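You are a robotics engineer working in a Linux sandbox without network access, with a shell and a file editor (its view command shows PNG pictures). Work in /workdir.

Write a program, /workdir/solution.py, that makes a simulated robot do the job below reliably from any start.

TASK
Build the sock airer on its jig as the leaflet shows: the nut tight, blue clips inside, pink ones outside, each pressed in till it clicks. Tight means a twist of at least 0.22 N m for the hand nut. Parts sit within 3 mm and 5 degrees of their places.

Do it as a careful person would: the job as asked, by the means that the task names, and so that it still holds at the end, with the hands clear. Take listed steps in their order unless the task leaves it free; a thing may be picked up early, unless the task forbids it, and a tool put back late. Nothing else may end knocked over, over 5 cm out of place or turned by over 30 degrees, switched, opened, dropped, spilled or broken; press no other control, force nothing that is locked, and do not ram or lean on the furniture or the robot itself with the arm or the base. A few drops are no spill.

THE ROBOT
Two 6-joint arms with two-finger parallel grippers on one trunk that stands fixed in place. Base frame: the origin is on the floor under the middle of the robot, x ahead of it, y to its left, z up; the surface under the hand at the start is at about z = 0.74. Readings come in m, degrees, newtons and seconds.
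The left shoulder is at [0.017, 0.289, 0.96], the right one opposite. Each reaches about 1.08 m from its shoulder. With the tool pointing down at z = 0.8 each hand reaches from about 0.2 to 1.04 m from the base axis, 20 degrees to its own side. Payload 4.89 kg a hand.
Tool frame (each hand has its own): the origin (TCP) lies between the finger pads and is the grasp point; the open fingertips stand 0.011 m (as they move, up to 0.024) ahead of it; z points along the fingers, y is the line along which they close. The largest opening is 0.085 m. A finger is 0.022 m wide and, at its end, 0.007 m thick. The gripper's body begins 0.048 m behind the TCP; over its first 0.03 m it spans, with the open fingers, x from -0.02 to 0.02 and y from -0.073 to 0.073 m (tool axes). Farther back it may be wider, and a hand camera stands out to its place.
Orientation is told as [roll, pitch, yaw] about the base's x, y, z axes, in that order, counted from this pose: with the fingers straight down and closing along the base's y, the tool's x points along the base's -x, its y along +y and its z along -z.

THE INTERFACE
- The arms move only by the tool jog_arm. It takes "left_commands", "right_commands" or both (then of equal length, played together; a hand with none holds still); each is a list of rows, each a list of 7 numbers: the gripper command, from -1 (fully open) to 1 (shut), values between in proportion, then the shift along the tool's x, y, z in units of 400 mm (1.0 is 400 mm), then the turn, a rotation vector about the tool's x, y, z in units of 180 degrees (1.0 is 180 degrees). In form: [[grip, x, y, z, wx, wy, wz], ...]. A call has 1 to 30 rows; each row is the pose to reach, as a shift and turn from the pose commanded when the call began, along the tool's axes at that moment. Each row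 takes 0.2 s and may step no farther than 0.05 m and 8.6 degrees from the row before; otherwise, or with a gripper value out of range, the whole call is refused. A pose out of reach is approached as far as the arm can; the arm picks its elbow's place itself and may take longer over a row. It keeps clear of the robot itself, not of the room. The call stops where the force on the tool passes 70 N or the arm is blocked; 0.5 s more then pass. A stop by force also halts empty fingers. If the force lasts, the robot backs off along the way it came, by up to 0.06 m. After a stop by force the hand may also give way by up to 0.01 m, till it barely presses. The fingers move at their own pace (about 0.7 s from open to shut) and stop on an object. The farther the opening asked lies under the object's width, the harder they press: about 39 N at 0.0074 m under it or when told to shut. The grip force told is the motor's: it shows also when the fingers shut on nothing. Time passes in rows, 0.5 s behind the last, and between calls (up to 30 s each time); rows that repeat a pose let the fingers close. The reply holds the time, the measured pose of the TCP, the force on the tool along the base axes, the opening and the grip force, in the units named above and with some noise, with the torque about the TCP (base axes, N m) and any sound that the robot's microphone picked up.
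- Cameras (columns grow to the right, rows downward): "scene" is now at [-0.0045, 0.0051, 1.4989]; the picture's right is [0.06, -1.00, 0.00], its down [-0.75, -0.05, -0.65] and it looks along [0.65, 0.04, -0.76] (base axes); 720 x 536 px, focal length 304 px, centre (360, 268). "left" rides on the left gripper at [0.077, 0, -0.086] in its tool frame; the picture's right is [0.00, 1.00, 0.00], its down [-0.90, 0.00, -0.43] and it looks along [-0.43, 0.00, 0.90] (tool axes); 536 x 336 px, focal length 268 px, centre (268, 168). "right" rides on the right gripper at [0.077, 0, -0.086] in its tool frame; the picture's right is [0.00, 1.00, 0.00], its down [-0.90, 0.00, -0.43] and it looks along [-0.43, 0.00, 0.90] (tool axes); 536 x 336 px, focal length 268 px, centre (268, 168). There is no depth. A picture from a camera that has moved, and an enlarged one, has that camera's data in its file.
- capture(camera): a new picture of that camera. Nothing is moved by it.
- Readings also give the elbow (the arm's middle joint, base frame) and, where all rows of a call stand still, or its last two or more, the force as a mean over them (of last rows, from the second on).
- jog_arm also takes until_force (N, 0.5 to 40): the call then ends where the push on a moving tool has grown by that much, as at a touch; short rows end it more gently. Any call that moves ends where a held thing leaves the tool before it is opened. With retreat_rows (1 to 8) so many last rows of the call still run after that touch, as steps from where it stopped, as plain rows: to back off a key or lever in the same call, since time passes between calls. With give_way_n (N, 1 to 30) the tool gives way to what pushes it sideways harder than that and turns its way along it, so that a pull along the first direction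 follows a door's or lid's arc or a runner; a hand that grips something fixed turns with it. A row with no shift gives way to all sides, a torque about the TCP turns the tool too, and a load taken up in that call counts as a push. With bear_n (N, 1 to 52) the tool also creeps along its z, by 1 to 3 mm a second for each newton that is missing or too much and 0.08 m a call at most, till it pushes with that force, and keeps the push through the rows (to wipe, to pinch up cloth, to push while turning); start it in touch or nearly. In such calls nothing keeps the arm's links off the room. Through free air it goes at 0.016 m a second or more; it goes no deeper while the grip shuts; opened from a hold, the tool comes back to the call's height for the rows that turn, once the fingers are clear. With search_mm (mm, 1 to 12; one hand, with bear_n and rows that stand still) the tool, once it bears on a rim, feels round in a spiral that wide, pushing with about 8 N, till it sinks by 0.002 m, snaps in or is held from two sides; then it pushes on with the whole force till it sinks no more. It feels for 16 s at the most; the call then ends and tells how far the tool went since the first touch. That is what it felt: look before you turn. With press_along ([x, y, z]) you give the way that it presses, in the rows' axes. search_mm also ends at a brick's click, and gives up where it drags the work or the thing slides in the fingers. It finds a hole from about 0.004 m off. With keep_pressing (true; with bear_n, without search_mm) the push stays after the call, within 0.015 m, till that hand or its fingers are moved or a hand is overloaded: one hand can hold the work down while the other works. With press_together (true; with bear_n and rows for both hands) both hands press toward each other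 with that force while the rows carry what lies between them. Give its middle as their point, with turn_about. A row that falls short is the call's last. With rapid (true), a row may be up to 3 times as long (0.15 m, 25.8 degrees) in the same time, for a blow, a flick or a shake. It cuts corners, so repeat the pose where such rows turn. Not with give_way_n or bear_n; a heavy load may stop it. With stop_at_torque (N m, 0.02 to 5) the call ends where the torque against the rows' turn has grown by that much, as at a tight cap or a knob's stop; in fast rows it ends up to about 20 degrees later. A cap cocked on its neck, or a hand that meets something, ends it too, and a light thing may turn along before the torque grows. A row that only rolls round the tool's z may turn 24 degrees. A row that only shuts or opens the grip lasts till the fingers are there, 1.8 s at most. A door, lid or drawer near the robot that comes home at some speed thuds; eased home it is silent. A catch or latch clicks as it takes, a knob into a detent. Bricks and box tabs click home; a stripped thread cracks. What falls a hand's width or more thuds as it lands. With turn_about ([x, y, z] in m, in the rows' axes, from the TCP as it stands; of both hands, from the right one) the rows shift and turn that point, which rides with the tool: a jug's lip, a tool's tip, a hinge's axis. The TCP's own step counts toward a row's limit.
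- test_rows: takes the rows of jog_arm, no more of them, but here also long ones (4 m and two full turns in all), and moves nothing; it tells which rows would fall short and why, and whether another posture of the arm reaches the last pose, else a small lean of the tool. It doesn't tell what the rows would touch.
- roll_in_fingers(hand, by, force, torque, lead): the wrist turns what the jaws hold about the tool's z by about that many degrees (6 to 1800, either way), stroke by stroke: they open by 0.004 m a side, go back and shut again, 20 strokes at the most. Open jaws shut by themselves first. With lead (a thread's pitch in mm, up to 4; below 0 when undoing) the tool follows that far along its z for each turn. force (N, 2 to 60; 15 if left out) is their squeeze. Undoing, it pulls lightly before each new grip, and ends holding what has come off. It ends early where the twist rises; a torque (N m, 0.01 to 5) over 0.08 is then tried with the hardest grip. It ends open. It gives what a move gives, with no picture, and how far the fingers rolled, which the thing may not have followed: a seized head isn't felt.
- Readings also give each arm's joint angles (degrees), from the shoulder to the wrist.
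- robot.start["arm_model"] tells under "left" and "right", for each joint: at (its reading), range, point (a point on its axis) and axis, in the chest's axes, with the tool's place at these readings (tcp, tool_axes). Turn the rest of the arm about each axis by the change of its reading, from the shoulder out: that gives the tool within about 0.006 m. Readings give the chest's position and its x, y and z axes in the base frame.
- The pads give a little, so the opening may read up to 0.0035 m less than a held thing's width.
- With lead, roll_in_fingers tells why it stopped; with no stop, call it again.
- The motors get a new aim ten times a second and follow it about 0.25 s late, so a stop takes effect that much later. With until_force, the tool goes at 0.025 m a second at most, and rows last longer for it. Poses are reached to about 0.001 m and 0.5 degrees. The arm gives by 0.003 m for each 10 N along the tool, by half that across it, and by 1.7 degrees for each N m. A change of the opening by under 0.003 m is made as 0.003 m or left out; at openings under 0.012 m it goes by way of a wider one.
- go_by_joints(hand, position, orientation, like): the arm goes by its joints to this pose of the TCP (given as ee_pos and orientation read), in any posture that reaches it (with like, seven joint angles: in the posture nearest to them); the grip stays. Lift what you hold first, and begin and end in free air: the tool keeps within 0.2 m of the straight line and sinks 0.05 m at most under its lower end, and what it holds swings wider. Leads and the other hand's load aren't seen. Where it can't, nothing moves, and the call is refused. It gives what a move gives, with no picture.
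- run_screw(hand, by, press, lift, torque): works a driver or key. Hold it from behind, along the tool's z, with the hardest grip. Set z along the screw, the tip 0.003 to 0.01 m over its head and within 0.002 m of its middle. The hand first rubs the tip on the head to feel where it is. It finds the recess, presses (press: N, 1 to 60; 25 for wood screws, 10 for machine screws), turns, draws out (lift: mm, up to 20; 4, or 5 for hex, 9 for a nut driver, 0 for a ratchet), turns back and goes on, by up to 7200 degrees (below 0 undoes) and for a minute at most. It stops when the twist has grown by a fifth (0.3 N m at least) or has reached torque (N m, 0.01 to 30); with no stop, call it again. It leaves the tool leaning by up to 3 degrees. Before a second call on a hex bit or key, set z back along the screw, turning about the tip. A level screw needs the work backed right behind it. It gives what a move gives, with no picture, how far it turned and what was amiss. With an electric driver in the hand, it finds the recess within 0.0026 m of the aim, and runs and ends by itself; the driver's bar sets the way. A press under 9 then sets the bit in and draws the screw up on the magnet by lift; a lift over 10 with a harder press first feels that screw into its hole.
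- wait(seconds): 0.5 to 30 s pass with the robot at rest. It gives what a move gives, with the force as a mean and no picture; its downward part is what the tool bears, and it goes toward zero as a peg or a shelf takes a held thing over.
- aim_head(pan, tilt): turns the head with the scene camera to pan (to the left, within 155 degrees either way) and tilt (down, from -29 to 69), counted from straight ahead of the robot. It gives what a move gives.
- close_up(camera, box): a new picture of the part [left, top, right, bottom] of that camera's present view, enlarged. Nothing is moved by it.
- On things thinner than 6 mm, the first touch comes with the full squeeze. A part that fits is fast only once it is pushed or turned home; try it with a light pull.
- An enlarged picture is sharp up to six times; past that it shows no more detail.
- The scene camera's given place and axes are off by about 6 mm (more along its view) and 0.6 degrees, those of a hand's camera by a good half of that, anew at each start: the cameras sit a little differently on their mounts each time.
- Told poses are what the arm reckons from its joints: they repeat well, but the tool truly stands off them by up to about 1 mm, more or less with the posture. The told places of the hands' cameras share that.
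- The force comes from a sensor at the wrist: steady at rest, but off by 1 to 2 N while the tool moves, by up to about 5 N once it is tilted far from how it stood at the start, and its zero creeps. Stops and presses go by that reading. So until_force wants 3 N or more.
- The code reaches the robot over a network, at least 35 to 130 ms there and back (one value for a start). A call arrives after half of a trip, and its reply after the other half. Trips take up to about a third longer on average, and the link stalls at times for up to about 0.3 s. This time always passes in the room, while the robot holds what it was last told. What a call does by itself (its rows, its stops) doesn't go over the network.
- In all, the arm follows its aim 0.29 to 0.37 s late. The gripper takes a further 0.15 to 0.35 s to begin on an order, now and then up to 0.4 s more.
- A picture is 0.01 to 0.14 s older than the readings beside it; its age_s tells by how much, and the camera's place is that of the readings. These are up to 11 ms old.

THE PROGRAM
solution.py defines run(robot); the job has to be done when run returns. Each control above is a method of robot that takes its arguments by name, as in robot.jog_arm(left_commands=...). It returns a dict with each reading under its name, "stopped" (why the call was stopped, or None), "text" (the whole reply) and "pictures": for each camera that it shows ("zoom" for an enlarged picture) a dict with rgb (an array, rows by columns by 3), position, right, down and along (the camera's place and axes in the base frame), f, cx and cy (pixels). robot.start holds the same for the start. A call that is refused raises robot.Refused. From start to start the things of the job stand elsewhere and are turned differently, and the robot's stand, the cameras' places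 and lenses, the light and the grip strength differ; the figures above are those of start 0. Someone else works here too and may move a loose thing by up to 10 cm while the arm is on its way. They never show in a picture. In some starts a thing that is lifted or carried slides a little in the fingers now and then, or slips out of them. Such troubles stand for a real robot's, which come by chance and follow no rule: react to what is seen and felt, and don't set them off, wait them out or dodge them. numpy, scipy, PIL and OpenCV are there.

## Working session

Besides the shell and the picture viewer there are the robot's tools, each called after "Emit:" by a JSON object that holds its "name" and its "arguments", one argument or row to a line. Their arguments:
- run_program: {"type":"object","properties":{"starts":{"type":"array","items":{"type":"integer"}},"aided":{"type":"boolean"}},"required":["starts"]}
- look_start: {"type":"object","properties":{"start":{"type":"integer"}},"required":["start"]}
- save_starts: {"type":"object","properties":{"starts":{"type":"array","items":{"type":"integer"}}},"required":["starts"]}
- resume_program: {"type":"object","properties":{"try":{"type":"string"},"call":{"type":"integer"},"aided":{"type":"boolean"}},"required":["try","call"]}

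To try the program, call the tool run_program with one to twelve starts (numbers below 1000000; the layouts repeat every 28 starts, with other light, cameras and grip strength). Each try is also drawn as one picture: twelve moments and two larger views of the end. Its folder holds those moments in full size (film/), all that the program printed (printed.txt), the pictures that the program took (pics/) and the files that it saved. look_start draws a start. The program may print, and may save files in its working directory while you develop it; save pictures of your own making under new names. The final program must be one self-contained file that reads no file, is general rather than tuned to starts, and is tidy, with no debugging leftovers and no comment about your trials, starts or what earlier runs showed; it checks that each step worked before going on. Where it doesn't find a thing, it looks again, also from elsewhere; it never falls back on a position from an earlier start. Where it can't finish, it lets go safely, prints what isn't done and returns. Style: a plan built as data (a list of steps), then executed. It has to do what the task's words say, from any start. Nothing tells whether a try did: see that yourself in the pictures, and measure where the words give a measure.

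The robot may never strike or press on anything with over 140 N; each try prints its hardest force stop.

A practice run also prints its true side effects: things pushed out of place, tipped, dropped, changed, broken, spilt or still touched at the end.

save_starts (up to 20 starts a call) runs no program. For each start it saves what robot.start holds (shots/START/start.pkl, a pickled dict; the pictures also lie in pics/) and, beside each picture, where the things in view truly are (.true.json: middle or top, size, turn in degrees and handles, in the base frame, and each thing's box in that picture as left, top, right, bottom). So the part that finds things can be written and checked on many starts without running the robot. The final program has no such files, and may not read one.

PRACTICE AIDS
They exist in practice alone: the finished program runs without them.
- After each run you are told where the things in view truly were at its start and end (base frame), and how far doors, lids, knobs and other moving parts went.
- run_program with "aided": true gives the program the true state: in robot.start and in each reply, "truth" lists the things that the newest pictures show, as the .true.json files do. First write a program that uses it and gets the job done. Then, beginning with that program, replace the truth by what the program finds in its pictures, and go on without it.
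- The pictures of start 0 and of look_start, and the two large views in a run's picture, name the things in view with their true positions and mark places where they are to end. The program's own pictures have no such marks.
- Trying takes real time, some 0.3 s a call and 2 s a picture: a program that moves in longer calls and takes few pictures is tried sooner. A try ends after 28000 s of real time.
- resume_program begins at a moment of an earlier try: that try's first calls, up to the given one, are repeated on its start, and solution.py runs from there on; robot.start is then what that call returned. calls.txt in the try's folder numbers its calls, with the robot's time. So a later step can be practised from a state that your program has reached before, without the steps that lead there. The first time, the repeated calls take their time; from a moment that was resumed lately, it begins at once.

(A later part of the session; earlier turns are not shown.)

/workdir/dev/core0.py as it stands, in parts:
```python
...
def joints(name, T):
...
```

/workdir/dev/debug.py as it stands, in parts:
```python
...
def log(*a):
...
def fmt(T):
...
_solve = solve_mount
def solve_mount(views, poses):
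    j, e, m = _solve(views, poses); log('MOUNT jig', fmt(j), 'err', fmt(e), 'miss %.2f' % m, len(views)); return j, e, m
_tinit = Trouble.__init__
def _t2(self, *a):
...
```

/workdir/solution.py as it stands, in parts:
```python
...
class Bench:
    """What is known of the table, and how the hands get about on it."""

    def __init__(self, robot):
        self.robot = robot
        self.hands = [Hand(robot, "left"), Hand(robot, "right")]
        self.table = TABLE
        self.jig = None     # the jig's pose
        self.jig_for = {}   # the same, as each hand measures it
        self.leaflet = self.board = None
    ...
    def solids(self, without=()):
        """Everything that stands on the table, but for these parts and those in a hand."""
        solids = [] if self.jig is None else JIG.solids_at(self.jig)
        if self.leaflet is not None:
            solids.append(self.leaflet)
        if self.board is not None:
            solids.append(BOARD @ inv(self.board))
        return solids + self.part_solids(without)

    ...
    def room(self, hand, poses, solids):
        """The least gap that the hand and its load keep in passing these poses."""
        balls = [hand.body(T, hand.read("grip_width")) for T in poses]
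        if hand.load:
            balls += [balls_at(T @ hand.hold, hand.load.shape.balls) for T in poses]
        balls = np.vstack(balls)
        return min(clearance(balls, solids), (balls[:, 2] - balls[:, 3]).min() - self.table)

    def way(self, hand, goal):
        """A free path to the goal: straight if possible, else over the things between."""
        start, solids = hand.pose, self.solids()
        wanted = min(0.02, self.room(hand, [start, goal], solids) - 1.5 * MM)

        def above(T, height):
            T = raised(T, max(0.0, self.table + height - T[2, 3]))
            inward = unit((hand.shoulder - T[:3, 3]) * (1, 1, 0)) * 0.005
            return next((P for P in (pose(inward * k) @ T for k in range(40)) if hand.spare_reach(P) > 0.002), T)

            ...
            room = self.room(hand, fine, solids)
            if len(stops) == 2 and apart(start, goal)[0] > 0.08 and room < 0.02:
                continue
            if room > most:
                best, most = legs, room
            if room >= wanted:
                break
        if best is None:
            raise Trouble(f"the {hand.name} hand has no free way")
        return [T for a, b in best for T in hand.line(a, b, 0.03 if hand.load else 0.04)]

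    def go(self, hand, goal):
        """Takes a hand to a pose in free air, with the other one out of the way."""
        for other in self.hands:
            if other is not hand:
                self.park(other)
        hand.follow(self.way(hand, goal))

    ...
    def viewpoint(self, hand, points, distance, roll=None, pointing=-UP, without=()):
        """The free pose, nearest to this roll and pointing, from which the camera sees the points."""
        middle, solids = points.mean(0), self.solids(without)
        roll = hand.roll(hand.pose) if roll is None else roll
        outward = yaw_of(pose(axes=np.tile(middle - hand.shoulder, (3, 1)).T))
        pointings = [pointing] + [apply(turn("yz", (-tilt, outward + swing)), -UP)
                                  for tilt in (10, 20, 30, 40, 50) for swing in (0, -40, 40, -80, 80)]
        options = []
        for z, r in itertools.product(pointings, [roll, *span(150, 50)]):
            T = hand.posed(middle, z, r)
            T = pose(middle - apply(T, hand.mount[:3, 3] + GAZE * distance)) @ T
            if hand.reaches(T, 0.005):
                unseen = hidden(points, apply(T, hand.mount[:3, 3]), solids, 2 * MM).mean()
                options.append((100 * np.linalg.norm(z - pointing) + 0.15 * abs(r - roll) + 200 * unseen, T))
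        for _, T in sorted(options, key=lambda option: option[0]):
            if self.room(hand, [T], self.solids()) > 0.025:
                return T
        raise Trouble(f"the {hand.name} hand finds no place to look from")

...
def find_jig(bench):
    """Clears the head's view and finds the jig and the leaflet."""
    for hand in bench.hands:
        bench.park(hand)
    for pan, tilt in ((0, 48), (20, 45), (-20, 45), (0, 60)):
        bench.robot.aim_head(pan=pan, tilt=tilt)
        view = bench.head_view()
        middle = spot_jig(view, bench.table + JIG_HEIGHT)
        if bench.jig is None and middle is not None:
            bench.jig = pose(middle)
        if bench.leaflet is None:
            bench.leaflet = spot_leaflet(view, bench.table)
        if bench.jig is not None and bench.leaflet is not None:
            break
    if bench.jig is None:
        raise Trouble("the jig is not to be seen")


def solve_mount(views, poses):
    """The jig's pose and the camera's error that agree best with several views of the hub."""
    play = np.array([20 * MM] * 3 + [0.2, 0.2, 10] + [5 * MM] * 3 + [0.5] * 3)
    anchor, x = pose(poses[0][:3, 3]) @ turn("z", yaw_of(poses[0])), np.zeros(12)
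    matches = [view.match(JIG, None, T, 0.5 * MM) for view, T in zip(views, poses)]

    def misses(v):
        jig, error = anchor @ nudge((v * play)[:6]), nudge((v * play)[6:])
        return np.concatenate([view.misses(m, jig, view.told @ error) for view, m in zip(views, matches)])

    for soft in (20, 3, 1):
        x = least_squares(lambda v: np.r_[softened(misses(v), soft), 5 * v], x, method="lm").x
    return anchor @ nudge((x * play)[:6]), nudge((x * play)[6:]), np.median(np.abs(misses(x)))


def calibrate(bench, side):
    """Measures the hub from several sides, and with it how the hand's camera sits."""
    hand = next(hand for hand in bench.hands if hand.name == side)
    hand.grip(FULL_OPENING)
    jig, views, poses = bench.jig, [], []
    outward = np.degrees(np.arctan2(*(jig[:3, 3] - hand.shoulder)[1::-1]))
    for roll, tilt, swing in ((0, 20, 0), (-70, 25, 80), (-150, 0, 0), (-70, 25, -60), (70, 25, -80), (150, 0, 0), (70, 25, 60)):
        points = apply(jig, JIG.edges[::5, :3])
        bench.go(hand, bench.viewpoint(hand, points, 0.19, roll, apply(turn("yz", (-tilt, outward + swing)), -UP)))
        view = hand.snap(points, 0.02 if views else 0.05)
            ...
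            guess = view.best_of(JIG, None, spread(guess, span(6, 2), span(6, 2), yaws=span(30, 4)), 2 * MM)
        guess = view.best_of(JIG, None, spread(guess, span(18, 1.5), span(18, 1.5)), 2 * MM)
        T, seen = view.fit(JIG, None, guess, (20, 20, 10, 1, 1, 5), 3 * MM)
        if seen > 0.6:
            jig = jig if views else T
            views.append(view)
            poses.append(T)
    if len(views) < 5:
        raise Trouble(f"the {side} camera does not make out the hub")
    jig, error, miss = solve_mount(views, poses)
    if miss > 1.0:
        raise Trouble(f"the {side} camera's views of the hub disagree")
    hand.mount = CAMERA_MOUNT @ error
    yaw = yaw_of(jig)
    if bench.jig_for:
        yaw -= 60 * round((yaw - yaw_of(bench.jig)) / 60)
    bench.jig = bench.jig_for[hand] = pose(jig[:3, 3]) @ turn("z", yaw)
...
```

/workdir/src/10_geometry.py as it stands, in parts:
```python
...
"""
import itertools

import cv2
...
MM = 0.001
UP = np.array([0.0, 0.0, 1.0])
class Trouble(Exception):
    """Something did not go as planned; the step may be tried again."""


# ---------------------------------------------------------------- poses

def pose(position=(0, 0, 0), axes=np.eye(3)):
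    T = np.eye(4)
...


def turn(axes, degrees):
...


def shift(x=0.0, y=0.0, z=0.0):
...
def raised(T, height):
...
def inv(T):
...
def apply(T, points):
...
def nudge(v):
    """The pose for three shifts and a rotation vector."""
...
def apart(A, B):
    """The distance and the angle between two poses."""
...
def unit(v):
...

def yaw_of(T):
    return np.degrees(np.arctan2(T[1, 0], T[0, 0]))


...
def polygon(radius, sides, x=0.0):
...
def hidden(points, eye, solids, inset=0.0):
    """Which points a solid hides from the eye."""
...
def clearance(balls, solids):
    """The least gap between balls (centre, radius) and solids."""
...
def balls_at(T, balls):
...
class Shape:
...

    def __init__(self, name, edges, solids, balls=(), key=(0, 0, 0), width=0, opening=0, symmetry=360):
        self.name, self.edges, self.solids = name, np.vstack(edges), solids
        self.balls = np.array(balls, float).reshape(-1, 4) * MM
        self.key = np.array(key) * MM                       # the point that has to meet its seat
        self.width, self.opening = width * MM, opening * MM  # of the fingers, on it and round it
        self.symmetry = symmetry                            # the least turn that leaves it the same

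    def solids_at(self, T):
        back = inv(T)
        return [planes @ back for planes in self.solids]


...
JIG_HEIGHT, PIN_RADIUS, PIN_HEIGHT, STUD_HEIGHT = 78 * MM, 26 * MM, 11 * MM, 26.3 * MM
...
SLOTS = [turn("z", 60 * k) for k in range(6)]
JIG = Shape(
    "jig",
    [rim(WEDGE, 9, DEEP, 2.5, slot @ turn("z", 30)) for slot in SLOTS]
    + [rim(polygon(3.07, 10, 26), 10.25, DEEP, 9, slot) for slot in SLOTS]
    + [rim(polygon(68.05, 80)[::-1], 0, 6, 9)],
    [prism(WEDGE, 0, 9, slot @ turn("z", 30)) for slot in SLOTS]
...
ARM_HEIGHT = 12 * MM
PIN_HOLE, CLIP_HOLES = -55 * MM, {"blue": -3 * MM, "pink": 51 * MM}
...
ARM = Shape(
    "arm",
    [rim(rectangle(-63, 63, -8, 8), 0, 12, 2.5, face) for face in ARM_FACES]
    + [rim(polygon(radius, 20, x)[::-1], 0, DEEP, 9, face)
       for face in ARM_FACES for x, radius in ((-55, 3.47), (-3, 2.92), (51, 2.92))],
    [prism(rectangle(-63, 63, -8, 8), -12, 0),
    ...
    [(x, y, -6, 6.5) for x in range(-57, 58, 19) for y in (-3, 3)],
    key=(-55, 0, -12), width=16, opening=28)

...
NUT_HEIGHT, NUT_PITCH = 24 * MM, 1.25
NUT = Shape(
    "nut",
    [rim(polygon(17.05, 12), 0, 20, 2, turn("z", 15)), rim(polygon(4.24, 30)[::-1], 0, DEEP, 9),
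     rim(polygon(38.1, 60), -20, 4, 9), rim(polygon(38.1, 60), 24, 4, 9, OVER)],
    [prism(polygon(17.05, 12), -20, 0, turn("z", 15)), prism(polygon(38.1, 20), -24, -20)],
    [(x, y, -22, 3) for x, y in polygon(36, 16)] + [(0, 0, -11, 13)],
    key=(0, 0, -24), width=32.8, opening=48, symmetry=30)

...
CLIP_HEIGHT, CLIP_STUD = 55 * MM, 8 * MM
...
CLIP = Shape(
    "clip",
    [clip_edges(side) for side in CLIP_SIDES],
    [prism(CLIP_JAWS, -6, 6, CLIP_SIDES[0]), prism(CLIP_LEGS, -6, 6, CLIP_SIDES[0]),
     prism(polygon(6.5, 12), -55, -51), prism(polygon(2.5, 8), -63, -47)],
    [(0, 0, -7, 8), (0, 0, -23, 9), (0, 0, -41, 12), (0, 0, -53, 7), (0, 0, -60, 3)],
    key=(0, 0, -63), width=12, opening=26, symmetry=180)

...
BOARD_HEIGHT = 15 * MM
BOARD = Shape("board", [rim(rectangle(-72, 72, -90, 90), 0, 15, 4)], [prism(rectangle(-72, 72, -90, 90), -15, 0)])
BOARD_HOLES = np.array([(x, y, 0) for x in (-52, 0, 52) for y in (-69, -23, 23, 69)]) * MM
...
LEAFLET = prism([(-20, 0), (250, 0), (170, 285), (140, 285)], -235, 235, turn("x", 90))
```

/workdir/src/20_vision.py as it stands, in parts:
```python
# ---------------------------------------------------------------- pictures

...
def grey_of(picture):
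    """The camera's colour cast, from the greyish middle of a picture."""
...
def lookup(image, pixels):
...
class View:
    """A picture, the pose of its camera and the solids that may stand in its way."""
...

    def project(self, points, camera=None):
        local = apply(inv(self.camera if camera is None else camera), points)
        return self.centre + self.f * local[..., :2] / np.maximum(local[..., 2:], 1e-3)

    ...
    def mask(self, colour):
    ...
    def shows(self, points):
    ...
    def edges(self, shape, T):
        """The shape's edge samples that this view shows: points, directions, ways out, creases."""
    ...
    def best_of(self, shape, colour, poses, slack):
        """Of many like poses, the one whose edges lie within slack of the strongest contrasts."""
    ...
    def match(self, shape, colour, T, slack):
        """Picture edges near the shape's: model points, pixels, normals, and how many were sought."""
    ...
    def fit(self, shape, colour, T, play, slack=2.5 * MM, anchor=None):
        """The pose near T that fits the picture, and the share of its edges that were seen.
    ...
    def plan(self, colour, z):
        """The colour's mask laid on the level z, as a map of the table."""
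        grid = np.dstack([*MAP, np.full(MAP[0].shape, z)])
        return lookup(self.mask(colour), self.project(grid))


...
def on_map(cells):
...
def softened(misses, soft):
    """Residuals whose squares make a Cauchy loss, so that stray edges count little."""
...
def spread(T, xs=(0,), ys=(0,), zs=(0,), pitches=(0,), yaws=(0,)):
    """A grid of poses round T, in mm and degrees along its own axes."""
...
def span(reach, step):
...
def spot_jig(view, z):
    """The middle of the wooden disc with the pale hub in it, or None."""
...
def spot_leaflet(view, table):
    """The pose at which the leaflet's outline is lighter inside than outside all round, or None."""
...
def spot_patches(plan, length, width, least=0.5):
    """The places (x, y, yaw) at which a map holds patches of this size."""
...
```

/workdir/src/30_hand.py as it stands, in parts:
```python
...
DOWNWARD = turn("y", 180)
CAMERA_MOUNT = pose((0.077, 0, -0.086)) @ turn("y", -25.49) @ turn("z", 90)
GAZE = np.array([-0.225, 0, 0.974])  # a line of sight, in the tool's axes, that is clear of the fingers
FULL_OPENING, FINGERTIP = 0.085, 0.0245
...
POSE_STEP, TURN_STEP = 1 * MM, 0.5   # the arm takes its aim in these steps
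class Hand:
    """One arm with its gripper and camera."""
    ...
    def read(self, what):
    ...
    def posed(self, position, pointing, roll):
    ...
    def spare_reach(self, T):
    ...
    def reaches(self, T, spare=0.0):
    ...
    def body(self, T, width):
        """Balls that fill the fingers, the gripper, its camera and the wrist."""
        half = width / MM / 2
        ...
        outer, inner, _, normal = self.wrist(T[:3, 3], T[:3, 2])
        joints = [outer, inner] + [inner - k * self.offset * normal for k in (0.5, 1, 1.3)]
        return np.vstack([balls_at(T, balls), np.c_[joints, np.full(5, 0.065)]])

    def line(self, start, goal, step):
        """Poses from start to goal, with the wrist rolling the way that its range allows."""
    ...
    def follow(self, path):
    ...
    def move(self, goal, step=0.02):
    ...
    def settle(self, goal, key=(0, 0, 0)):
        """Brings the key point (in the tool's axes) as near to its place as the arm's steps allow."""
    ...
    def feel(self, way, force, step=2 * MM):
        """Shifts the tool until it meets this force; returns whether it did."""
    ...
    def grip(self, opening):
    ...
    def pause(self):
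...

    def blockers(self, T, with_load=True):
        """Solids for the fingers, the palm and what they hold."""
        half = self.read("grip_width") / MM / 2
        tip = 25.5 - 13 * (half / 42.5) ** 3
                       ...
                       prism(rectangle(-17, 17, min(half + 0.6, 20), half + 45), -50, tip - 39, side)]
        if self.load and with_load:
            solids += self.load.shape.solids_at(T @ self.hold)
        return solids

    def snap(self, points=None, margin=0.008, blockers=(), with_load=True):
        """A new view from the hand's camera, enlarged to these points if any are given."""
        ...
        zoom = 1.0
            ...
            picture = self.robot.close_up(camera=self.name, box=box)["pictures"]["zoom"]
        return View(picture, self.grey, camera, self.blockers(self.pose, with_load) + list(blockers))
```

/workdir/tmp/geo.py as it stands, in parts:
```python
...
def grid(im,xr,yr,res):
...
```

View /workdir/tmp/a.png

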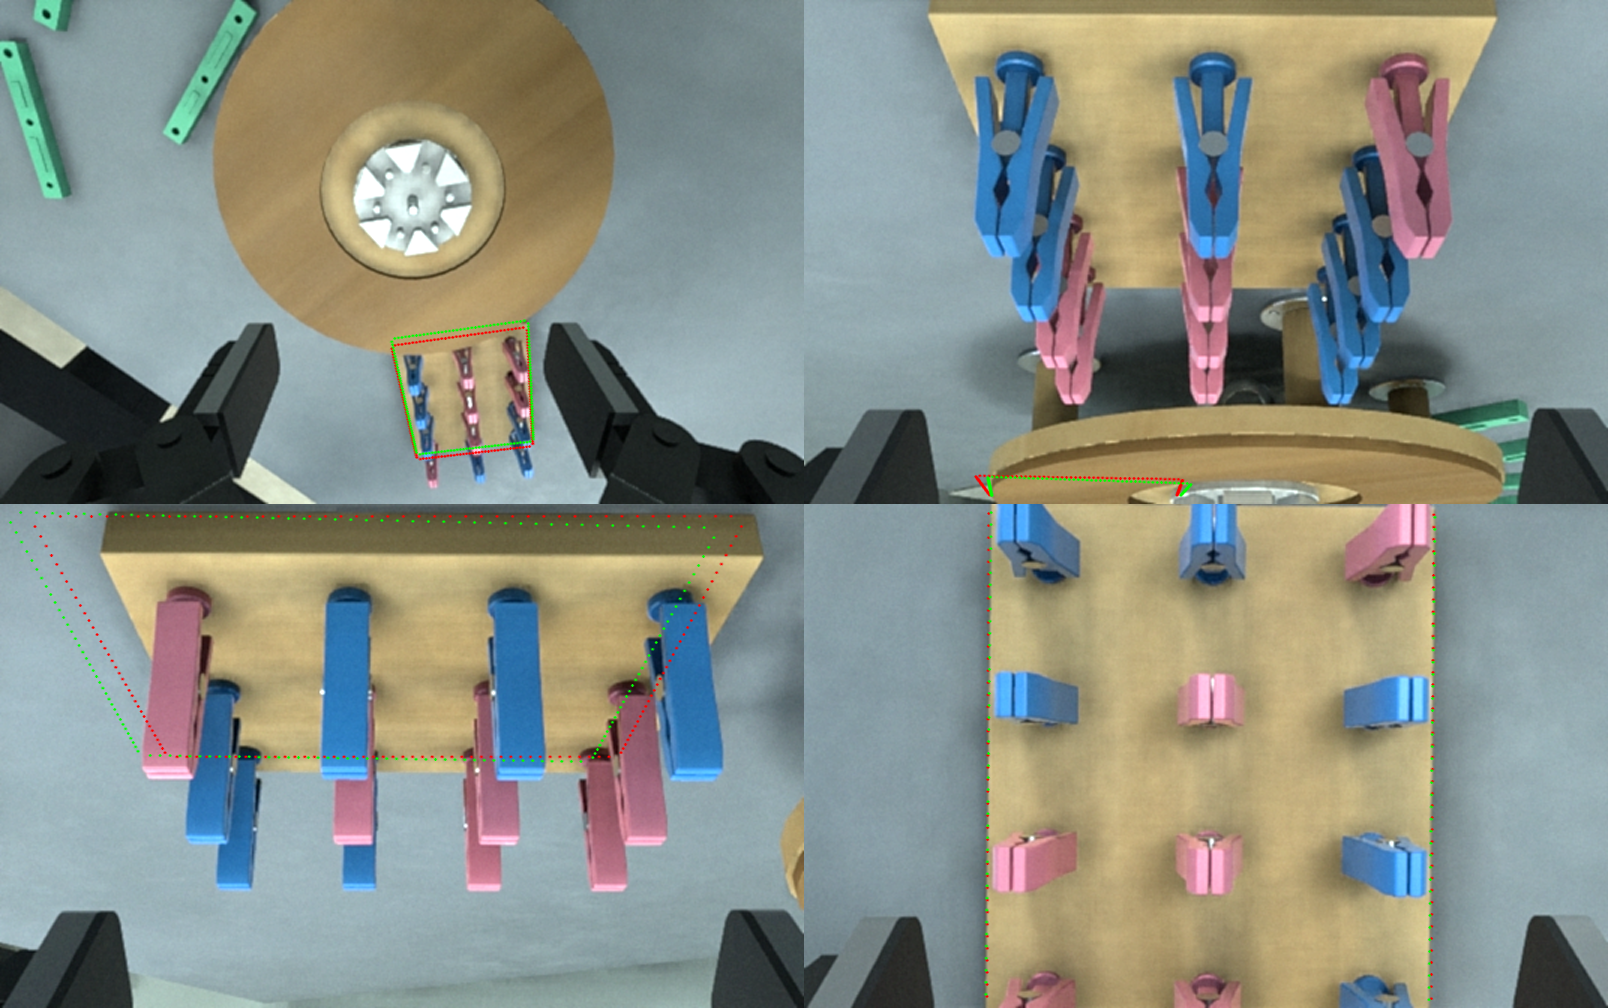

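```bash
cd /workdir && python - <<'E'
def sub(path, old, new):
    s=open(path).read(); assert s.count(old)==1,(path,old,s.count(old)); open(path,'w').write(s.replace(old,new))
g='src/10_geometry.py'
sub(g,'import itertools\n','import copy\nimport itertools\n')
sub(g,'''    def __init__(self, name, edges, solids, balls=(), key=(0, 0, 0), width=0, opening=0, symmetry=360):
        self.name, self.edges, self.solids = name, np.vstack(edges), solids
        self.balls = np.array(balls, float).reshape(-1, 4) * MM
        self.key = np.array(key) * MM                       # the point that has to meet its seat
        self.width, self.opening = width * MM, opening * MM  # of the fingers, on it and round it
        self.symmetry = symmetry                            # the least turn that leaves it the same

    def solids_at(self, T):
        back = inv(T)
        return [planes @ back for planes in self.solids]
''','''    def __init__(self, name, edges, solids, balls=(), key=(0, 0, 0), width=0, depth=0, grips=(0,), symmetry=360):
        self.name, self.edges, self.solids = name, np.vstack(edges), solids
        self.points = self.edges[::3, :3]
        self.balls = np.array(balls, float).reshape(-1, 4) * MM
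        self.key = np.array(key) * MM       # the point that has to meet its seat
        self.width = width * MM             # between the fingers, along its y
        self.depth = depth * MM             # how far down the fingertips may reach
        self.grips = np.array(grips) * MM   # where along its x it may be taken, the best first
        self.symmetry = symmetry            # the least turn that leaves it the same

    def solids_at(self, T, margin=0.0):
        back = inv(T)
        return [planes @ back - (0, 0, 0, margin) for planes in self.solids]
''')
sub(g,'key=(-55, 0, -12), width=16, opening=28)','key=(-55, 0, -12), width=16, depth=10, grips=(-8, 8, -22, 24, 38, 50))')
sub(g,'width=32.8, opening=48, symmetry=30','width=32.8, depth=17.5, symmetry=30')
sub(g,'width=12, opening=26, symmetry=180','width=12, depth=21, symmetry=180')
sub(g,'''def yaw_of(T):
    return np.degrees(np.arctan2(T[1, 0], T[0, 0]))
''','''def bearing(v):
    return np.degrees(np.arctan2(v[1], v[0]))


def levelled(T):
    return pose(T[:3, 3]) @ turn("z", bearing(T[:3, 0]))
''')
v='src/20_vision.py'
sub(v,'''    def project(self, points, camera=None):''','''    def behind(self, solids):
        """The same view with more in its way."""
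        view = copy.copy(self)
        view.blockers = self.blockers + solids
        return view

    def project(self, points, camera=None):''')
sub(v,'''        return lookup(self.mask(colour), self.project(grid))
''','''        plan = lookup(self.mask(colour), self.project(grid).clip(-9, 9999))
        plan[plan > 0] *= self.shows(grid[plan > 0])
        return plan
''')
h='src/30_hand.py'
sub(h,'''    def blockers(self, T, with_load=True):
        """Solids for the fingers, the palm and what they hold."""
        half =''','''    def blockers(self):
        """Solids for the fingers and the palm."""
        T, half = self.pose,''')
sub(h,'''        if self.load and with_load:
            solids += self.load.shape.solids_at(T @ self.hold)
''','')
sub(h,'def snap(self, points=None, margin=0.008, blockers=(), with_load=True):','def snap(self, points=None, margin=0.008):')
sub(h,'self.blockers(self.pose, with_load) + list(blockers))','self.blockers())')
sub(h,'''        joints = [outer, inner] + [inner - k * self.offset * normal for k in (0.5, 1, 1.3)]
        return np.vstack([balls_at(T, balls), np.c_[joints, np.full(5, 0.065)]])
''','''        joints = [outer, inner] + [inner - k * self.offset * normal for k in (0.5, 1, 1.3)]
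        joints += [joints[3] + k * (self.shoulder - joints[3]) for k in (0.12, 0.24)]
        return np.vstack([balls_at(T, balls), np.c_[joints, np.full(len(joints), 0.065)]])
''')
E
cat > src/40_bench.py <<'E'
# ---------------------------------------------------------------- the workplace

TABLE = 0.74
FREE = 0.02  # the gap kept in travelling

# How far a fit may move a thing, in mm and degrees along its own axes.
LYING = (20, 20, 0.5, 0.05, 0.05, 10)
KNOWN = (2, 2, 0.3, 0.05, 0.05, 0.5)


class Part:
    """A thing on the table, where it was last seen, and whether it is built in."""

    def __init__(self, shape, colour, T, fixed=False):
        self.shape, self.colour, self.pose, self.fixed = shape, colour, T, fixed

    def __str__(self):
        return f"{self.colour or 'airer'} {self.shape.name}"

    @property
    def points(self):
        return apply(self.pose, self.shape.points)


class Bench:
    """What is known of the table, and how the hands get about on it."""

    def __init__(self, robot):
        self.robot = robot
        self.hands = [Hand(robot, "left"), Hand(robot, "right")]
        self.table = TABLE
        self.jig = self.leaflet = None
        self.parts = []
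        self.built = {}  # the part that each finished step put in

    def loose(self, shape, colour):
        held = [hand.load for hand in self.hands]
        return [p for p in self.parts if (p.shape, p.colour) == (shape, colour) and not p.fixed and p not in held]

    def solids(self, without=(), margin=0.0):
        """Everything that stands on the table, but for these parts and those in a hand."""
        skipped = [*without, *(hand.load for hand in self.hands)]
        solids = [] if self.leaflet is None else [LEAFLET @ inv(self.leaflet)]
        return solids + [s for p in self.parts if p not in skipped for s in p.shape.solids_at(p.pose, margin)]

    def gap(self, balls, solids):
        return min(clearance(balls, solids), (balls[:, 2] - balls[:, 3]).min() - self.table)

    def room(self, hand, poses):
        """The least gap that the hand and its load keep in passing these poses."""
        balls = [hand.body(T, hand.read("grip_width")) for T in poses]
        if hand.load:
            balls += [balls_at(T @ hand.hold, hand.load.shape.balls) for T in poses]
        return self.gap(np.vstack(balls), self.solids())

    def way(self, hand, goal):
        """A free path to the goal: straight if possible, else over the things between."""
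        start = hand.pose
        tightest = self.room(hand, [start, goal]) - 1.5 * MM

        def above(T, height, inward=0):
            T = raised(T, max(0.0, self.table + height - T[2, 3]))
            step = unit((hand.shoulder - T[:3, 3]) * (1, 1, 0)) * 0.005
            return next((P for P in (pose(step * k) @ T for k in range(inward, 60)) if hand.spare_reach(P) > 0), T)

        def free(a, b, wanted):
            path = hand.line(a, b, 0.012)
            return min(map(hand.spare_reach, path)) > -4 * MM and self.room(hand, [a] + path) >= wanted

        distance, angle = apart(start, goal)
        if free(start, goal, min(FREE, max(tightest, 0.006)) if distance < 0.12 else FREE):
            stops = [start, goal]
        else:
            for wanted, inward, height in itertools.product((FREE, 0.006), (0, 30), (0.1, 0.14, 0.18, 0.22, 0.26, 0.3, 0.36)):
                stops = [start, above(start, height), above(start, height, inward),
                         above(goal, height, inward), above(goal, height), goal]
                gaps = [min(tightest, 1.5 * MM), wanted, wanted, wanted, min(tightest, 1.5 * MM)]
                if all(free(stops[k], stops[k + 1], gaps[k]) for k in (1, 3, 2, 0, 4)):
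                    break
            else:
                raise Trouble(f"the {hand.name} hand has no free way")
        legs = [(a, b) for a, b in zip(stops, stops[1:]) if not np.allclose(a, b)]
        return [T for a, b in legs for T in hand.line(a, b, 0.03 if hand.load else 0.04) + [b]] or [goal]

    def go(self, hand, goal):
        """Takes a hand to a pose in free air, with the other one out of the way."""
        for other in self.hands:
            if other is not hand:
                self.park(other)
        hand.follow(self.way(hand, goal))

    def park(self, hand):
        if apart(hand.pose, hand.rest)[0] > 0.02:
            hand.follow(self.way(hand, hand.rest))

    def viewpoint(self, hand, points, distance, roll=None, pointing=-UP):
        """The free pose, nearest to this roll and pointing, from which the camera sees the points."""
        middle, solids = points.mean(0), self.solids([p for p in self.parts if not p.fixed])
        roll = hand.roll(hand.pose) if roll is None else roll
        pointings = [pointing] + [leaning(tilt, bearing(middle - hand.shoulder) + swing)
                                  for tilt in (10, 20, 30, 40, 50) for swing in (0, -40, 40, -80, 80)]
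        options = []
        for z, r in itertools.product(pointings, [roll, *span(150, 50)]):
            T = hand.posed(middle, z, r)
            T = pose(middle - apply(T, hand.mount[:3, 3] + GAZE * distance)) @ T
            if hand.reaches(T, 0.005):
                unseen = hidden(points, apply(T, hand.mount[:3, 3]), solids, 2 * MM).mean()
                options.append((100 * np.linalg.norm(z - pointing) + 0.15 * abs(r - roll) + 200 * unseen, T))
        for _, T in sorted(options, key=lambda option: option[0]):
            if self.room(hand, [T]) > 0.025:
                return T
        raise Trouble(f"the {hand.name} hand finds no place to look from")

    def nearer_hand(self, place):
        return min(self.hands, key=lambda hand: np.linalg.norm(place - hand.shoulder))

    def head_view(self):
        for hand in self.hands:
            self.park(hand)
        picture = self.robot.capture(camera="scene")["pictures"]["scene"]
        return View(picture, grey_of({"rgb": picture["rgb"][len(picture["rgb"]) // 3:, 180:-180]}))


def leaning(tilt, heading):
    """The direction that is so far from straight down, toward this heading."""
    return apply(turn("yz", (-tilt, heading)), -UP)


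def find_jig(bench):
    """Finds the jig and the leaflet with the head."""
    for pan, tilt in ((0, 48), (20, 45), (-20, 45), (0, 60)):
        bench.robot.aim_head(pan=pan, tilt=tilt)
        view = bench.head_view()
        middle = spot_jig(view, bench.table + JIG_HEIGHT)
        if bench.jig is None and middle is not None:
            bench.jig = Part(JIG, None, pose(middle), fixed=True)
            bench.parts.append(bench.jig)
        if bench.leaflet is None:
            bench.leaflet = spot_leaflet(view, bench.table)
        if bench.jig and bench.leaflet is not None:
            return
    if not bench.jig:
        raise Trouble("the jig is not to be seen")


def solve_mount(views, poses, level=None):
    """The jig's pose and the camera's error that agree best with several views of the hub."""
    play = np.array([20 * MM] * 3 + [0.2, 0.2, 10] + [5 * MM] * 3 + [0.5] * 3)
    anchor, x = levelled(poses[0]), np.zeros(12)
    if level is not None:
        anchor[2, 3], play[2] = level, 0.01 * MM
    matches = [view.match(JIG, None, T, 0.5 * MM) for view, T in zip(views, poses)]

    def misses(v):
        jig, error = anchor @ nudge((v * play)[:6]), nudge((v * play)[6:])
        return np.concatenate([view.misses(m, jig, view.told @ error) for view, m in zip(views, matches)])

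    for soft in (20, 3, 1):
        x = least_squares(lambda v: np.r_[softened(misses(v), soft), 5 * v], x, method="lm").x
    if np.median(np.abs(misses(x))) > 1.0:
        raise Trouble("the views of the hub disagree")
    return levelled(anchor @ nudge((x * play)[:6])), CAMERA_MOUNT @ nudge((x * play)[6:])


def feel_level(bench, hand):
    """The level of the jig's ring, by a light touch."""
    middle = bench.jig.pose[:3, 3]
    place = middle + 0.105 * unit((hand.shoulder - middle) * (1, 1, 0))
    hand.grip(0.02)
    bench.go(hand, hand.posed(place + UP * (FINGERTIP + 0.009), -UP, hand.roll(hand.pose)))
    touched = hand.feel(-UP * 0.018, 4, 0.8 * MM)
    hand.pause()
    level = hand.pose[2, 3] - FINGERTIP
    hand.move(raised(hand.pose, 0.04))
    if not touched:
        raise Trouble("the jig is not where it was seen")
    return level


def calibrate(bench, side):
    """Measures the hub from several sides, and with it how the hand's camera sits."""
    hand = next(hand for hand in bench.hands if hand.name == side)
    hand.grip(FULL_OPENING)
    jig, views, poses = bench.jig.pose, [], []
    outward = bearing(jig[:3, 3] - hand.shoulder)
    for roll, tilt, swing in ((0, 20, 0), (-70, 25, 80), (-150, 0, 0), (-70, 25, -60),
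                              (70, 25, -80), (150, 0, 0), (70, 25, 60)):
        points = apply(jig, JIG.points)
        bench.go(hand, bench.viewpoint(hand, points, 0.19, roll, leaning(tilt, outward + swing)))
        view = hand.snap(points, 0.02 if views else 0.05)
        guess = jig
        if not views:
            middle = spot_jig(view, jig[2, 3])
            guess = jig if middle is None else pose(middle, jig[:3, :3])
            guess = view.best_of(JIG, None, spread(guess, span(6, 2), span(6, 2), yaws=span(30, 4)), 2 * MM)
        guess = view.best_of(JIG, None, spread(guess, span(18, 1.5), span(18, 1.5)), 2 * MM)
        T, seen = view.fit(JIG, None, guess, (20, 20, 10, 1, 1, 5), 3 * MM)
        if seen > 0.6:
            jig = jig if views else T
            views.append(view)
            poses.append(T)
    if len(views) < 5:
        raise Trouble(f"the {side} camera does not make out the hub")
    bench.jig.pose, hand.mount = solve_mount(views, poses)
    bench.jig.pose, hand.mount = solve_mount(views, poses, feel_level(bench, hand))
    bench.table = bench.jig.pose[2, 3] - JIG_HEIGHT


E
cat > src/50_parts.py <<'E'
# ---------------------------------------------------------------- finding the parts

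KINDS = [(ARM, "green", 6), (NUT, "yellow", 1), (CLIP, "blue", 6), (CLIP, "pink", 6)]
FOOTPRINTS = {  # length, width and level of the patch that a lying thing makes, and the height of its top
    ARM: (0.124, 0.017, 0.008, ARM_HEIGHT),
    NUT: (0.066, 0.066, 0.004, NUT_HEIGHT),
    BOARD: (0.144, 0.180, 0.014, BOARD_HEIGHT),
}


def patches(bench, view, shape, colour, least=0.5):
    """Rough poses of the things of this kind that lie on the table."""
    length, width, level, top = FOOTPRINTS[shape]
    plan = view.plan(colour, bench.table + level)
    return [pose((x, y, bench.table + top)) @ turn("z", yaw) for x, y, yaw in spot_patches(plan, length, width, least)]


def clips_in(board, view):
    """The clips that stand in the board's holes."""
    column = np.array([(x, y, z) for x in (-3, 3) for y in (-3, 0, 3) for z in (-1, -5, -10)]) * MM
    for hole, colour in itertools.product(BOARD_HOLES, CLIP_HOLES):
        T = board.pose @ pose(hole + UP * CLIP_HEIGHT)
        if lookup(view.mask(colour), view.project(apply(T, column))[None]).mean() > 0.5:
            yield Part(CLIP, colour, T)


def take_stock(bench, view):
    """Brings the list of loose parts up to date with what a hand's view shows."""
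    view = view.behind(bench.solids([part for part in bench.parts if not part.fixed]))
    for shape, colour in ((ARM, "green"), (NUT, "yellow"), (BOARD, "wood")):
        found = []
        for T in patches(bench, view, shape, colour):
            if shape is BOARD:
                T = view.best_of(shape, colour, spread(T, span(9, 3), span(9, 3), yaws=span(4, 2)), 3 * MM)
            T, seen = view.fit(shape, colour, T, LYING, 5 * MM)
            if seen > 0.4 and view.shows(apply(T, shape.points)).mean() > 0.7:
                found.append(Part(shape, colour, T))
        for old in bench.loose(shape, colour):
            same = shape is not ARM and found or any(apart(old.pose, new.pose)[0] < 0.015 for new in found)
            if same or view.shows(old.points).mean() > 0.9:
                bench.parts.remove(old)
                if shape is BOARD:
                    bench.parts = [part for part in bench.parts if part.fixed or part.shape is not CLIP]
        bench.parts += found
        if shape is BOARD and found:
            bench.parts += clips_in(found[0], view)


def look_over(bench, points, distance=0.27, hand=None):
    """Takes stock of the table round these points."""
    hand = hand or bench.nearer_hand(points.mean(0))
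    bench.go(hand, bench.viewpoint(hand, points, distance))
    hand.grip(FULL_OPENING)
    take_stock(bench, hand.snap())


def places_to_look(bench, shape, colour):
    """Where the head sees this colour, then round the jig, then all over the table."""
    view = bench.head_view().behind(bench.solids([part for part in bench.parts if not part.fixed]))
    if shape is CLIP:
        yield from (T[:2, 3] for T in patches(bench, view, BOARD, "wood", 0.25)[:2])
    plan = cv2.morphologyEx(view.plan(colour, bench.table + 0.008), cv2.MORPH_OPEN, np.ones((3, 3)))
    _, _, stats, middles = cv2.connectedComponentsWithStats((plan > 0.5).astype(np.uint8))
    for k in np.argsort(-stats[1:, cv2.CC_STAT_AREA])[:10] + 1:
        place = on_map(middles[k])
        known = any(np.linalg.norm(part.points[:, :2] - place, axis=1).min() < 0.025 for part in bench.loose(shape, colour))
        if not known and 20 < stats[k, cv2.CC_STAT_AREA] < 4000:
            yield place
    for heading in (0, 50, -50, 100, -100, 150, -150):
        yield bench.jig.pose[:2, 3] + apply(turn("z", heading), (0.23, 0, 0))[:2]
    yield from itertools.product((0.5, 0.8), (0.5, 0.25, -0.25, -0.5))


def search(bench, shape, colour, count=1):
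    """Looks about until so many loose parts of this kind are known."""
    places = places_to_look(bench, shape, colour)
    while len(bench.loose(shape, colour)) < count:
        place = next(places, None)
        if place is None:
            raise Trouble(f"a {colour} {shape.name} is not to be found")
        try:
            look_over(bench, np.c_[place + polygon(0.05, 8), np.full(8, bench.table + 0.012)])
        except NoWay:
            continue


def find_parts(bench):
    for shape, colour, count in reversed(KINDS):
        search(bench, shape, colour, count)


def examine(bench, hand, part):
    """Measures a loose part closely, and which way round it lies."""
    view = hand.snap(part.points).behind(bench.solids([part]))
    yaws = {ARM: (0, 180), NUT: (0, 10, 20), CLIP: (0,)}[part.shape]
    fits = [view.fit(part.shape, part.colour, part.pose @ turn("z", yaw), LYING, 3 * MM) for yaw in yaws]
    part.pose, seen = max(fits, key=lambda fit: fit[1])
    if seen < 0.55:
        raise Trouble(f"the {part} is not where it was")


E
cat > src/60_handling.py <<'E'
# ---------------------------------------------------------------- handling

IN_FINGERS = (3, 0.5, 0.5, 0.3, 1, 0.5)
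SLACK = 12 * MM  # how much wider than a part the fingers open


def grasps(shape, most_lean=48):
    """Ways to hold a part: their cost, the middle of the grip and the tool's pose in the part's axes."""
    for (rank, x), yaw, lean in itertools.product(enumerate(shape.grips), range(0, 360, min(shape.symmetry, 180)),
                                                  span(most_lean, 6)):
        sine, cosine = np.sin(np.radians(lean)), np.cos(np.radians(lean))
        middle = shift(x, 0, (6 * cosine + 11 * abs(sine)) * MM - shape.depth)
        G = middle @ turn("z", yaw) @ turn("y", lean) @ DOWNWARD @ shift(z=6 * MM - FINGERTIP)
        key_unseen = shape.key[0] * G[0, 0] < 0
        yield 4 * rank + abs(lean) + 25 * key_unseen, middle, G


def passable(bench, hand, T, width, rise, solids):
    """The gap round the open hand, from just over this pose to that far above it."""
    heights = np.arange(4 * MM, rise, 0.012)
    return bench.gap(np.vstack([hand.body(raised(T, height), width + SLACK) for height in heights]), solids)


def choose_grasp(bench, part, start, goals, most_lean=48):
    """The best hand, pick pose, hold and goal for taking the part from start to a goal, or None."""
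    shape, solids, options = part.shape, bench.solids([part]), []

    def usable(hand, T):
        return T[2, 2] < -0.55 and hand.reaches(T, 0.006) and hand.reaches(raised(T, 0.03), 0.004)

    for hand, (cost, middle, G) in itertools.product(bench.hands, list(grasps(shape, most_lean))):
        rolls = (0,) if shape is not ARM else (0, -7, 7, -14, 14)
        picks = [(3 * abs(roll), start @ middle @ turn("x", roll) @ inv(middle) @ G) for roll in rolls]
        picks = [(extra, T) for extra, T in picks if usable(hand, T)]
        ends = [goal for goal in goals if usable(hand, goal @ G)] if picks else []
        for (extra, T), goal in itertools.product(picks, ends):
            stretch = sum(150 * max(0, 0.06 - hand.spare_reach(P)) for P in (T, goal @ G))
            effort = 0.01 * abs(hand.roll(T) - hand.roll(goal @ G)) + 10 * apart(hand.pose, T)[0]
            options.append((cost + extra + stretch + effort, hand, T, G, goal))
    best, least = None, np.inf
    for cost, hand, T, G, goal in sorted(options, key=lambda option: option[0])[:600]:
        if cost >= least:
            break
        gap = passable(bench, hand, T, shape.width, 0.1, solids)
        if gap > 1.5 * MM:
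            gap = min(gap, passable(bench, hand, goal @ G, shape.width, 0.06, solids))
        cost += 10 * max(0, 5 - gap / MM)
        if gap > 1.5 * MM and cost < least:
            best, least = (hand, T, inv(G), goal), cost
    return best


def holds(hand):
    return abs(hand.read("grip_width") - hand.load.shape.width + 0.001) < 0.003


def pick(bench, hand, part, tool, hold):
    """Takes a part with the tool at this pose, after a last look at it."""
    grasp, rise = inv(part.pose) @ tool, round((part.shape.depth + 0.014) / POSE_STEP) * POSE_STEP
    hand.grip(part.shape.width + SLACK)
    bench.go(hand, raised(tool, rise))
    view = hand.snap(part.points).behind(bench.solids([part]))
    part.pose, seen = view.fit(part.shape, part.colour, part.pose, KNOWN)
    if seen < 0.5:
        raise Trouble(f"the {part} is not where it was")
    hand.settle(raised(part.pose @ grasp, rise), (0, 0, FINGERTIP))
    if hand.feel(-UP * rise, 5, 3 * MM):
        short = hand.pose[2, 3] - tool[2, 3]
        hand.move(raised(hand.pose, rise if short > 2 * MM else 1 * MM))
        if short > 2 * MM:
            raise Trouble(f"the fingers met something beside the {part}")
    offset = apply(inv(hand.pose), part.pose[:3, 3]) - apply(inv(grasp), (0, 0, 0))
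    hand.load, hand.hold = part, pose(offset * (1, 0, 1)) @ hold
    hand.grip(0)
    if not holds(hand):
        raise Trouble(f"the fingers did not get the {part}")
    if hand.feel(UP * 0.014, 15, 5 * MM):
        raise Trouble(f"the {part} did not come up")


def measure_hold(hand, view):
    """Measures how the part lies in the fingers."""
    part = hand.load
    if not holds(hand):
        raise Trouble(f"the {part} is no longer in the fingers")
    expected = hand.pose @ hand.hold
    T, seen = view.fit(part.shape, part.colour, expected, IN_FINGERS)
    if seen < 0.5:
        raise Trouble(f"the {part} is not made out in the fingers")
    hand.hold = inv(hand.pose) @ T


def line_up(bench, hand, base, seat, heights):
    """Brings the held part over its seat on the base, looking at both from each of these heights."""
    part = hand.load
    bench.go(hand, raised(base.pose @ seat @ inv(hand.hold), heights[0]))
    for height in [*heights[1:], heights[-1]]:
        key = apply(base.pose @ seat, part.shape.key)
        near = base.points[np.linalg.norm(base.points - key, axis=1) < 0.07]
        view = hand.snap(np.vstack([near, apply(hand.pose @ hand.hold, part.shape.points)]), 0.004)
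        measure_hold(hand, view)
        view = view.behind(bench.solids([base, bench.jig], 1.5 * MM) + part.shape.solids_at(hand.pose @ hand.hold, 1.5 * MM))
        T, seen = view.fit(base.shape, base.colour, base.pose, KNOWN)
        if seen < 0.5:
            raise Trouble(f"the {base} is not made out under the {part}")
        base.pose = T
        hand.settle(raised(base.pose @ seat @ inv(hand.hold), height), apply(hand.hold, part.shape.key))


def release(bench, hand):
    """Lets go of the part where it is and lifts the fingers clear of it."""
    part = hand.load
    part.pose = hand.pose @ hand.hold
    hand.grip(part.shape.width + SLACK)
    hand.load = None
    hand.move(raised(hand.pose, part.shape.depth + 0.012), 0.008)


def fetch(bench, shape, colour, goal, most_lean=48):
    """Takes a loose part of this kind so that it can be put at the goal; returns the hand and the goal's turn."""
    goals = [goal @ turn("z", yaw) for yaw in range(0, 360, shape.symmetry)]
    search(bench, shape, colour)
    part = min(bench.loose(shape, colour), key=lambda p: -apart(p.pose, bench.jig.pose)[0])
    hand = bench.nearer_hand(part.pose[:3, 3])
    look_over(bench, part.points, 0.22, hand)
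    if not bench.loose(shape, colour):
        raise Trouble(f"the {part} is not where it was")
    part = min(bench.loose(shape, colour), key=lambda p: apart(p.pose, part.pose)[0])
    examine(bench, hand, part)
    choice = choose_grasp(bench, part, part.pose, goals, most_lean)
    if choice is None:
        raise Trouble(f"no hand can take the {part} to its place")
    hand, tool, hold, end = choice
    pick(bench, hand, part, tool, hold)
    return hand, inv(goal) @ end


E
cat > src/70_steps.py <<'E'
# ---------------------------------------------------------------- the steps

def arm_seat(slot):
    return SLOTS[slot] @ shift(PIN_RADIUS - PIN_HOLE, 0, ARM_HEIGHT)


def fit_arm(bench, slot):
    """Puts an arm on a pin of the hub."""
    seat = arm_seat(slot)
    hand, _ = fetch(bench, ARM, "green", bench.jig.pose @ seat)
    arm = hand.load
    line_up(bench, hand, bench.jig, seat, (0.024, PIN_HEIGHT + 0.003))
    hand.feel(-UP * (PIN_HEIGHT + 0.005), 4, 1 * MM)
    high = (hand.pose @ hand.hold)[2, 3] - (bench.jig.pose @ seat)[2, 3]
    if high > 2 * MM:
        raise Trouble(f"the arm stops {high / MM:.0f} mm over its seat")
    release(bench, hand)
    view = hand.snap(arm.points).behind(bench.solids([arm]))
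    arm.pose, seen = view.fit(ARM, "green", bench.jig.pose @ seat, (2, 2, 2, 0.5, 1, 3))
    arm.fixed, bench.built["arm", slot] = True, arm


E
python - <<'E'
s=open('/workdir/src/10_geometry.py').read()
s=s.replace('''the step may be tried again."""
''','''the step may be tried again."""


class NoWay(Trouble):
    """A hand cannot get to a place; nothing has moved."""
''')
open('/workdir/src/10_geometry.py','w').write(s)
s=open('/workdir/src/40_bench.py').read()
s=s.replace('raise Trouble(f"the {hand.name} hand has no free way")','raise NoWay(f"the {hand.name} hand has no free way")').replace('raise Trouble(f"the {hand.name} hand finds no place','raise NoWay(f"the {hand.name} hand finds no place')
open('/workdir/src/40_bench.py','w').write(s)
s=open('/workdir/dev/debug.py').read()
a=s.index('def solve_mount'); b=s.index('_tinit =')
s=s[:a]+'''def solve_mount(views, poses, level=None):
    j, m = _solve(views, poses, level); log('MOUNT jig', fmt(j), 'err', fmt(inv(CAMERA_MOUNT) @ m), len(views)); return j, m
def _wrap(name, before=None, after=None):
    f = globals()[name]
    def g(*a, **k):
        if before: log(name.upper(), before(*a, **k))
        r = f(*a, **k)
        if after: log(name.upper(), '->', after(r, *a, **k))
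        return r
    globals()[name] = g
    for s in globals().get('PLAN', []):
        pass
_wrap('take_stock', after=lambda r, b, v: ' '.join('%s%d' % (c[0] + s.name[0], len(b.loose(s, c))) for s, c, n in KINDS + [(BOARD, 'wood', 1)]))
_wrap('choose_grasp', after=lambda r, b, p, *a, **k: None if r is None else '%s %s at %s tool %s hold %s rolls %.0f %.0f spare %.3f %.3f' % (r[0].name, p, fmt(p.pose), fmt(r[1] @ DOWNWARD), fmt(r[2] @ DOWNWARD), r[0].roll(r[1]), r[0].roll(r[3] @ inv(r[2])), r[0].spare_reach(r[1]), r[0].spare_reach(r[3] @ inv(r[2]))))
_wrap('measure_hold', before=None, after=lambda r, h, *a: fmt(h.hold @ DOWNWARD) + ' key %s' % (apply(h.hold, h.load.shape.key) * 1000))
_wrap('pick', after=lambda r, b, h, *a: fmt(h.hold @ DOWNWARD) + ' key %s' % (apply(h.hold, h.load.shape.key) * 1000))
_wrap('line_up', after=lambda r, b, h, base, seat, *a: 'in seat frame %s key err %s' % (fmt(inv(base.pose @ seat) @ h.pose @ h.hold), 1000 * (apply(inv(base.pose @ seat) @ h.pose @ h.hold, h.load.shape.key) - h.load.shape.key)))
'''+s[b:]
open('/workdir/dev/debug.py','w').write(s)
E
cat > dev/try1.py <<'E'
def run(robot):
    b = Bench(robot)
    find_jig(b); log('jig', fmt(b.jig.pose), fmt(b.leaflet))
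    calibrate(b, 'left')
    calibrate(b, 'right')
    find_parts(b)
    for p in b.parts: log('PART', p, fmt(p.pose))
    for k in range(6):
        log('=== arm', k)
        fit_arm(b, k)
        log('RESULT', fmt(inv(b.jig.pose @ arm_seat(k)) @ b.built['arm', k].pose))
E
cat > dev/build.sh <<'E'
#!/bin/sh
# build.sh [try-file] : development build
cd /workdir && cat src/*.py $1 dev/debug.py > solution.py && python -m py_compile solution.py && python -m pyflakes solution.py 2>/dev/null | head
E
chmod +x dev/build.sh; dev/build.sh dev/try1.py
```

```text
(no output)
```

Emit:
{"name": "run_program", "arguments": {
  "starts": [19],
  "aided": true
}}

```text
start 19: the program crashed; ended at 209 s after 121 calls; force stops 0; side effects: sa arm2 is still touched; picture: runs/011_start19/film.png
truly, at the start (base frame, m): airer arm middle [0.551, 0.167, 0.747], turned 11.0 degrees; airer arm middle [0.407, 0.237, 0.747], turned -134.0 degrees; airer arm middle [0.544, 0.29, 0.747], turned 20.0 degrees; airer arm middle [0.724, 0.283, 0.747], turned -19.0 degrees; airer arm middle [0.564, 0.42, 0.747], turned -12.0 degrees; airer arm middle [0.612, 0.546, 0.747], turned -5.0 degrees; sock clip middle [0.523, -0.323, 0.778], turned -30.0 degrees; sock clip middle [0.479, -0.296, 0.778], turned -30.0 degrees; sock clip middle [0.457, -0.23, 0.778], turned -30.0 degrees; sock clip middle [0.547, -0.283, 0.778], turned -30.0 degrees; sock clip middle [0.504, -0.151, 0.778], turned -30.0 degrees; sock clip middle [0.48, -0.191, 0.778], turned -30.0 degrees; sock clip middle [0.549, -0.177, 0.778], turned -30.0 degrees; sock clip middle [0.502, -0.257, 0.778], turned -30.0 degrees; sock clip middle [0.57, -0.243, 0.778], turned -30.0 degrees; sock clip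 middle [0.525, -0.217, 0.778], turned -30.0 degrees
truly, at the end (base frame, m): airer arm middle [0.551, 0.167, 0.747], turned 11.0 degrees; airer arm middle [0.626, 0.076, 0.835], turned -90.0 degrees; airer arm middle [0.544, 0.29, 0.747], turned 20.0 degrees; airer arm middle [0.724, 0.283, 0.747], turned -19.0 degrees; airer arm middle [0.696, 0.04, 0.825], turned 30.0 degrees; airer arm middle [0.695, -0.041, 0.825], turned -30.0 degrees; sock clip middle [0.523, -0.323, 0.778], turned -30.0 degrees; sock clip middle [0.479, -0.296, 0.778], turned -30.0 degrees; sock clip middle [0.457, -0.23, 0.778], turned -30.0 degrees; sock clip middle [0.547, -0.283, 0.778], turned -30.0 degrees; sock clip middle [0.504, -0.151, 0.778], turned -30.0 degrees; sock clip middle [0.48, -0.191, 0.778], turned -30.0 degrees; sock clip middle [0.549, -0.177, 0.778], turned -30.0 degrees; sock clip middle [0.502, -0.257, 0.778], turned -30.0 degrees; sock clip middle [0.57, -0.243, 0.778], turned -30.0 degrees; sock clip middle [0.525, -0.217, 0.778], turned -30.0 degrees
Traceback (most recent call last):
  File "solution.py", line 1189, in run
    _run(robot)
    ~~~~^^^^^^^
  File "solution.py", line 1129, in run
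    fit_arm(b, k)
    ~~~~~~~^^^^^^
  File "solution.py", line 1113, in fit_arm
    raise Trouble(f"the arm stops {high / MM:.0f} mm over its seat")
<run_path>.Trouble: the arm stops 11 mm over its seat
```

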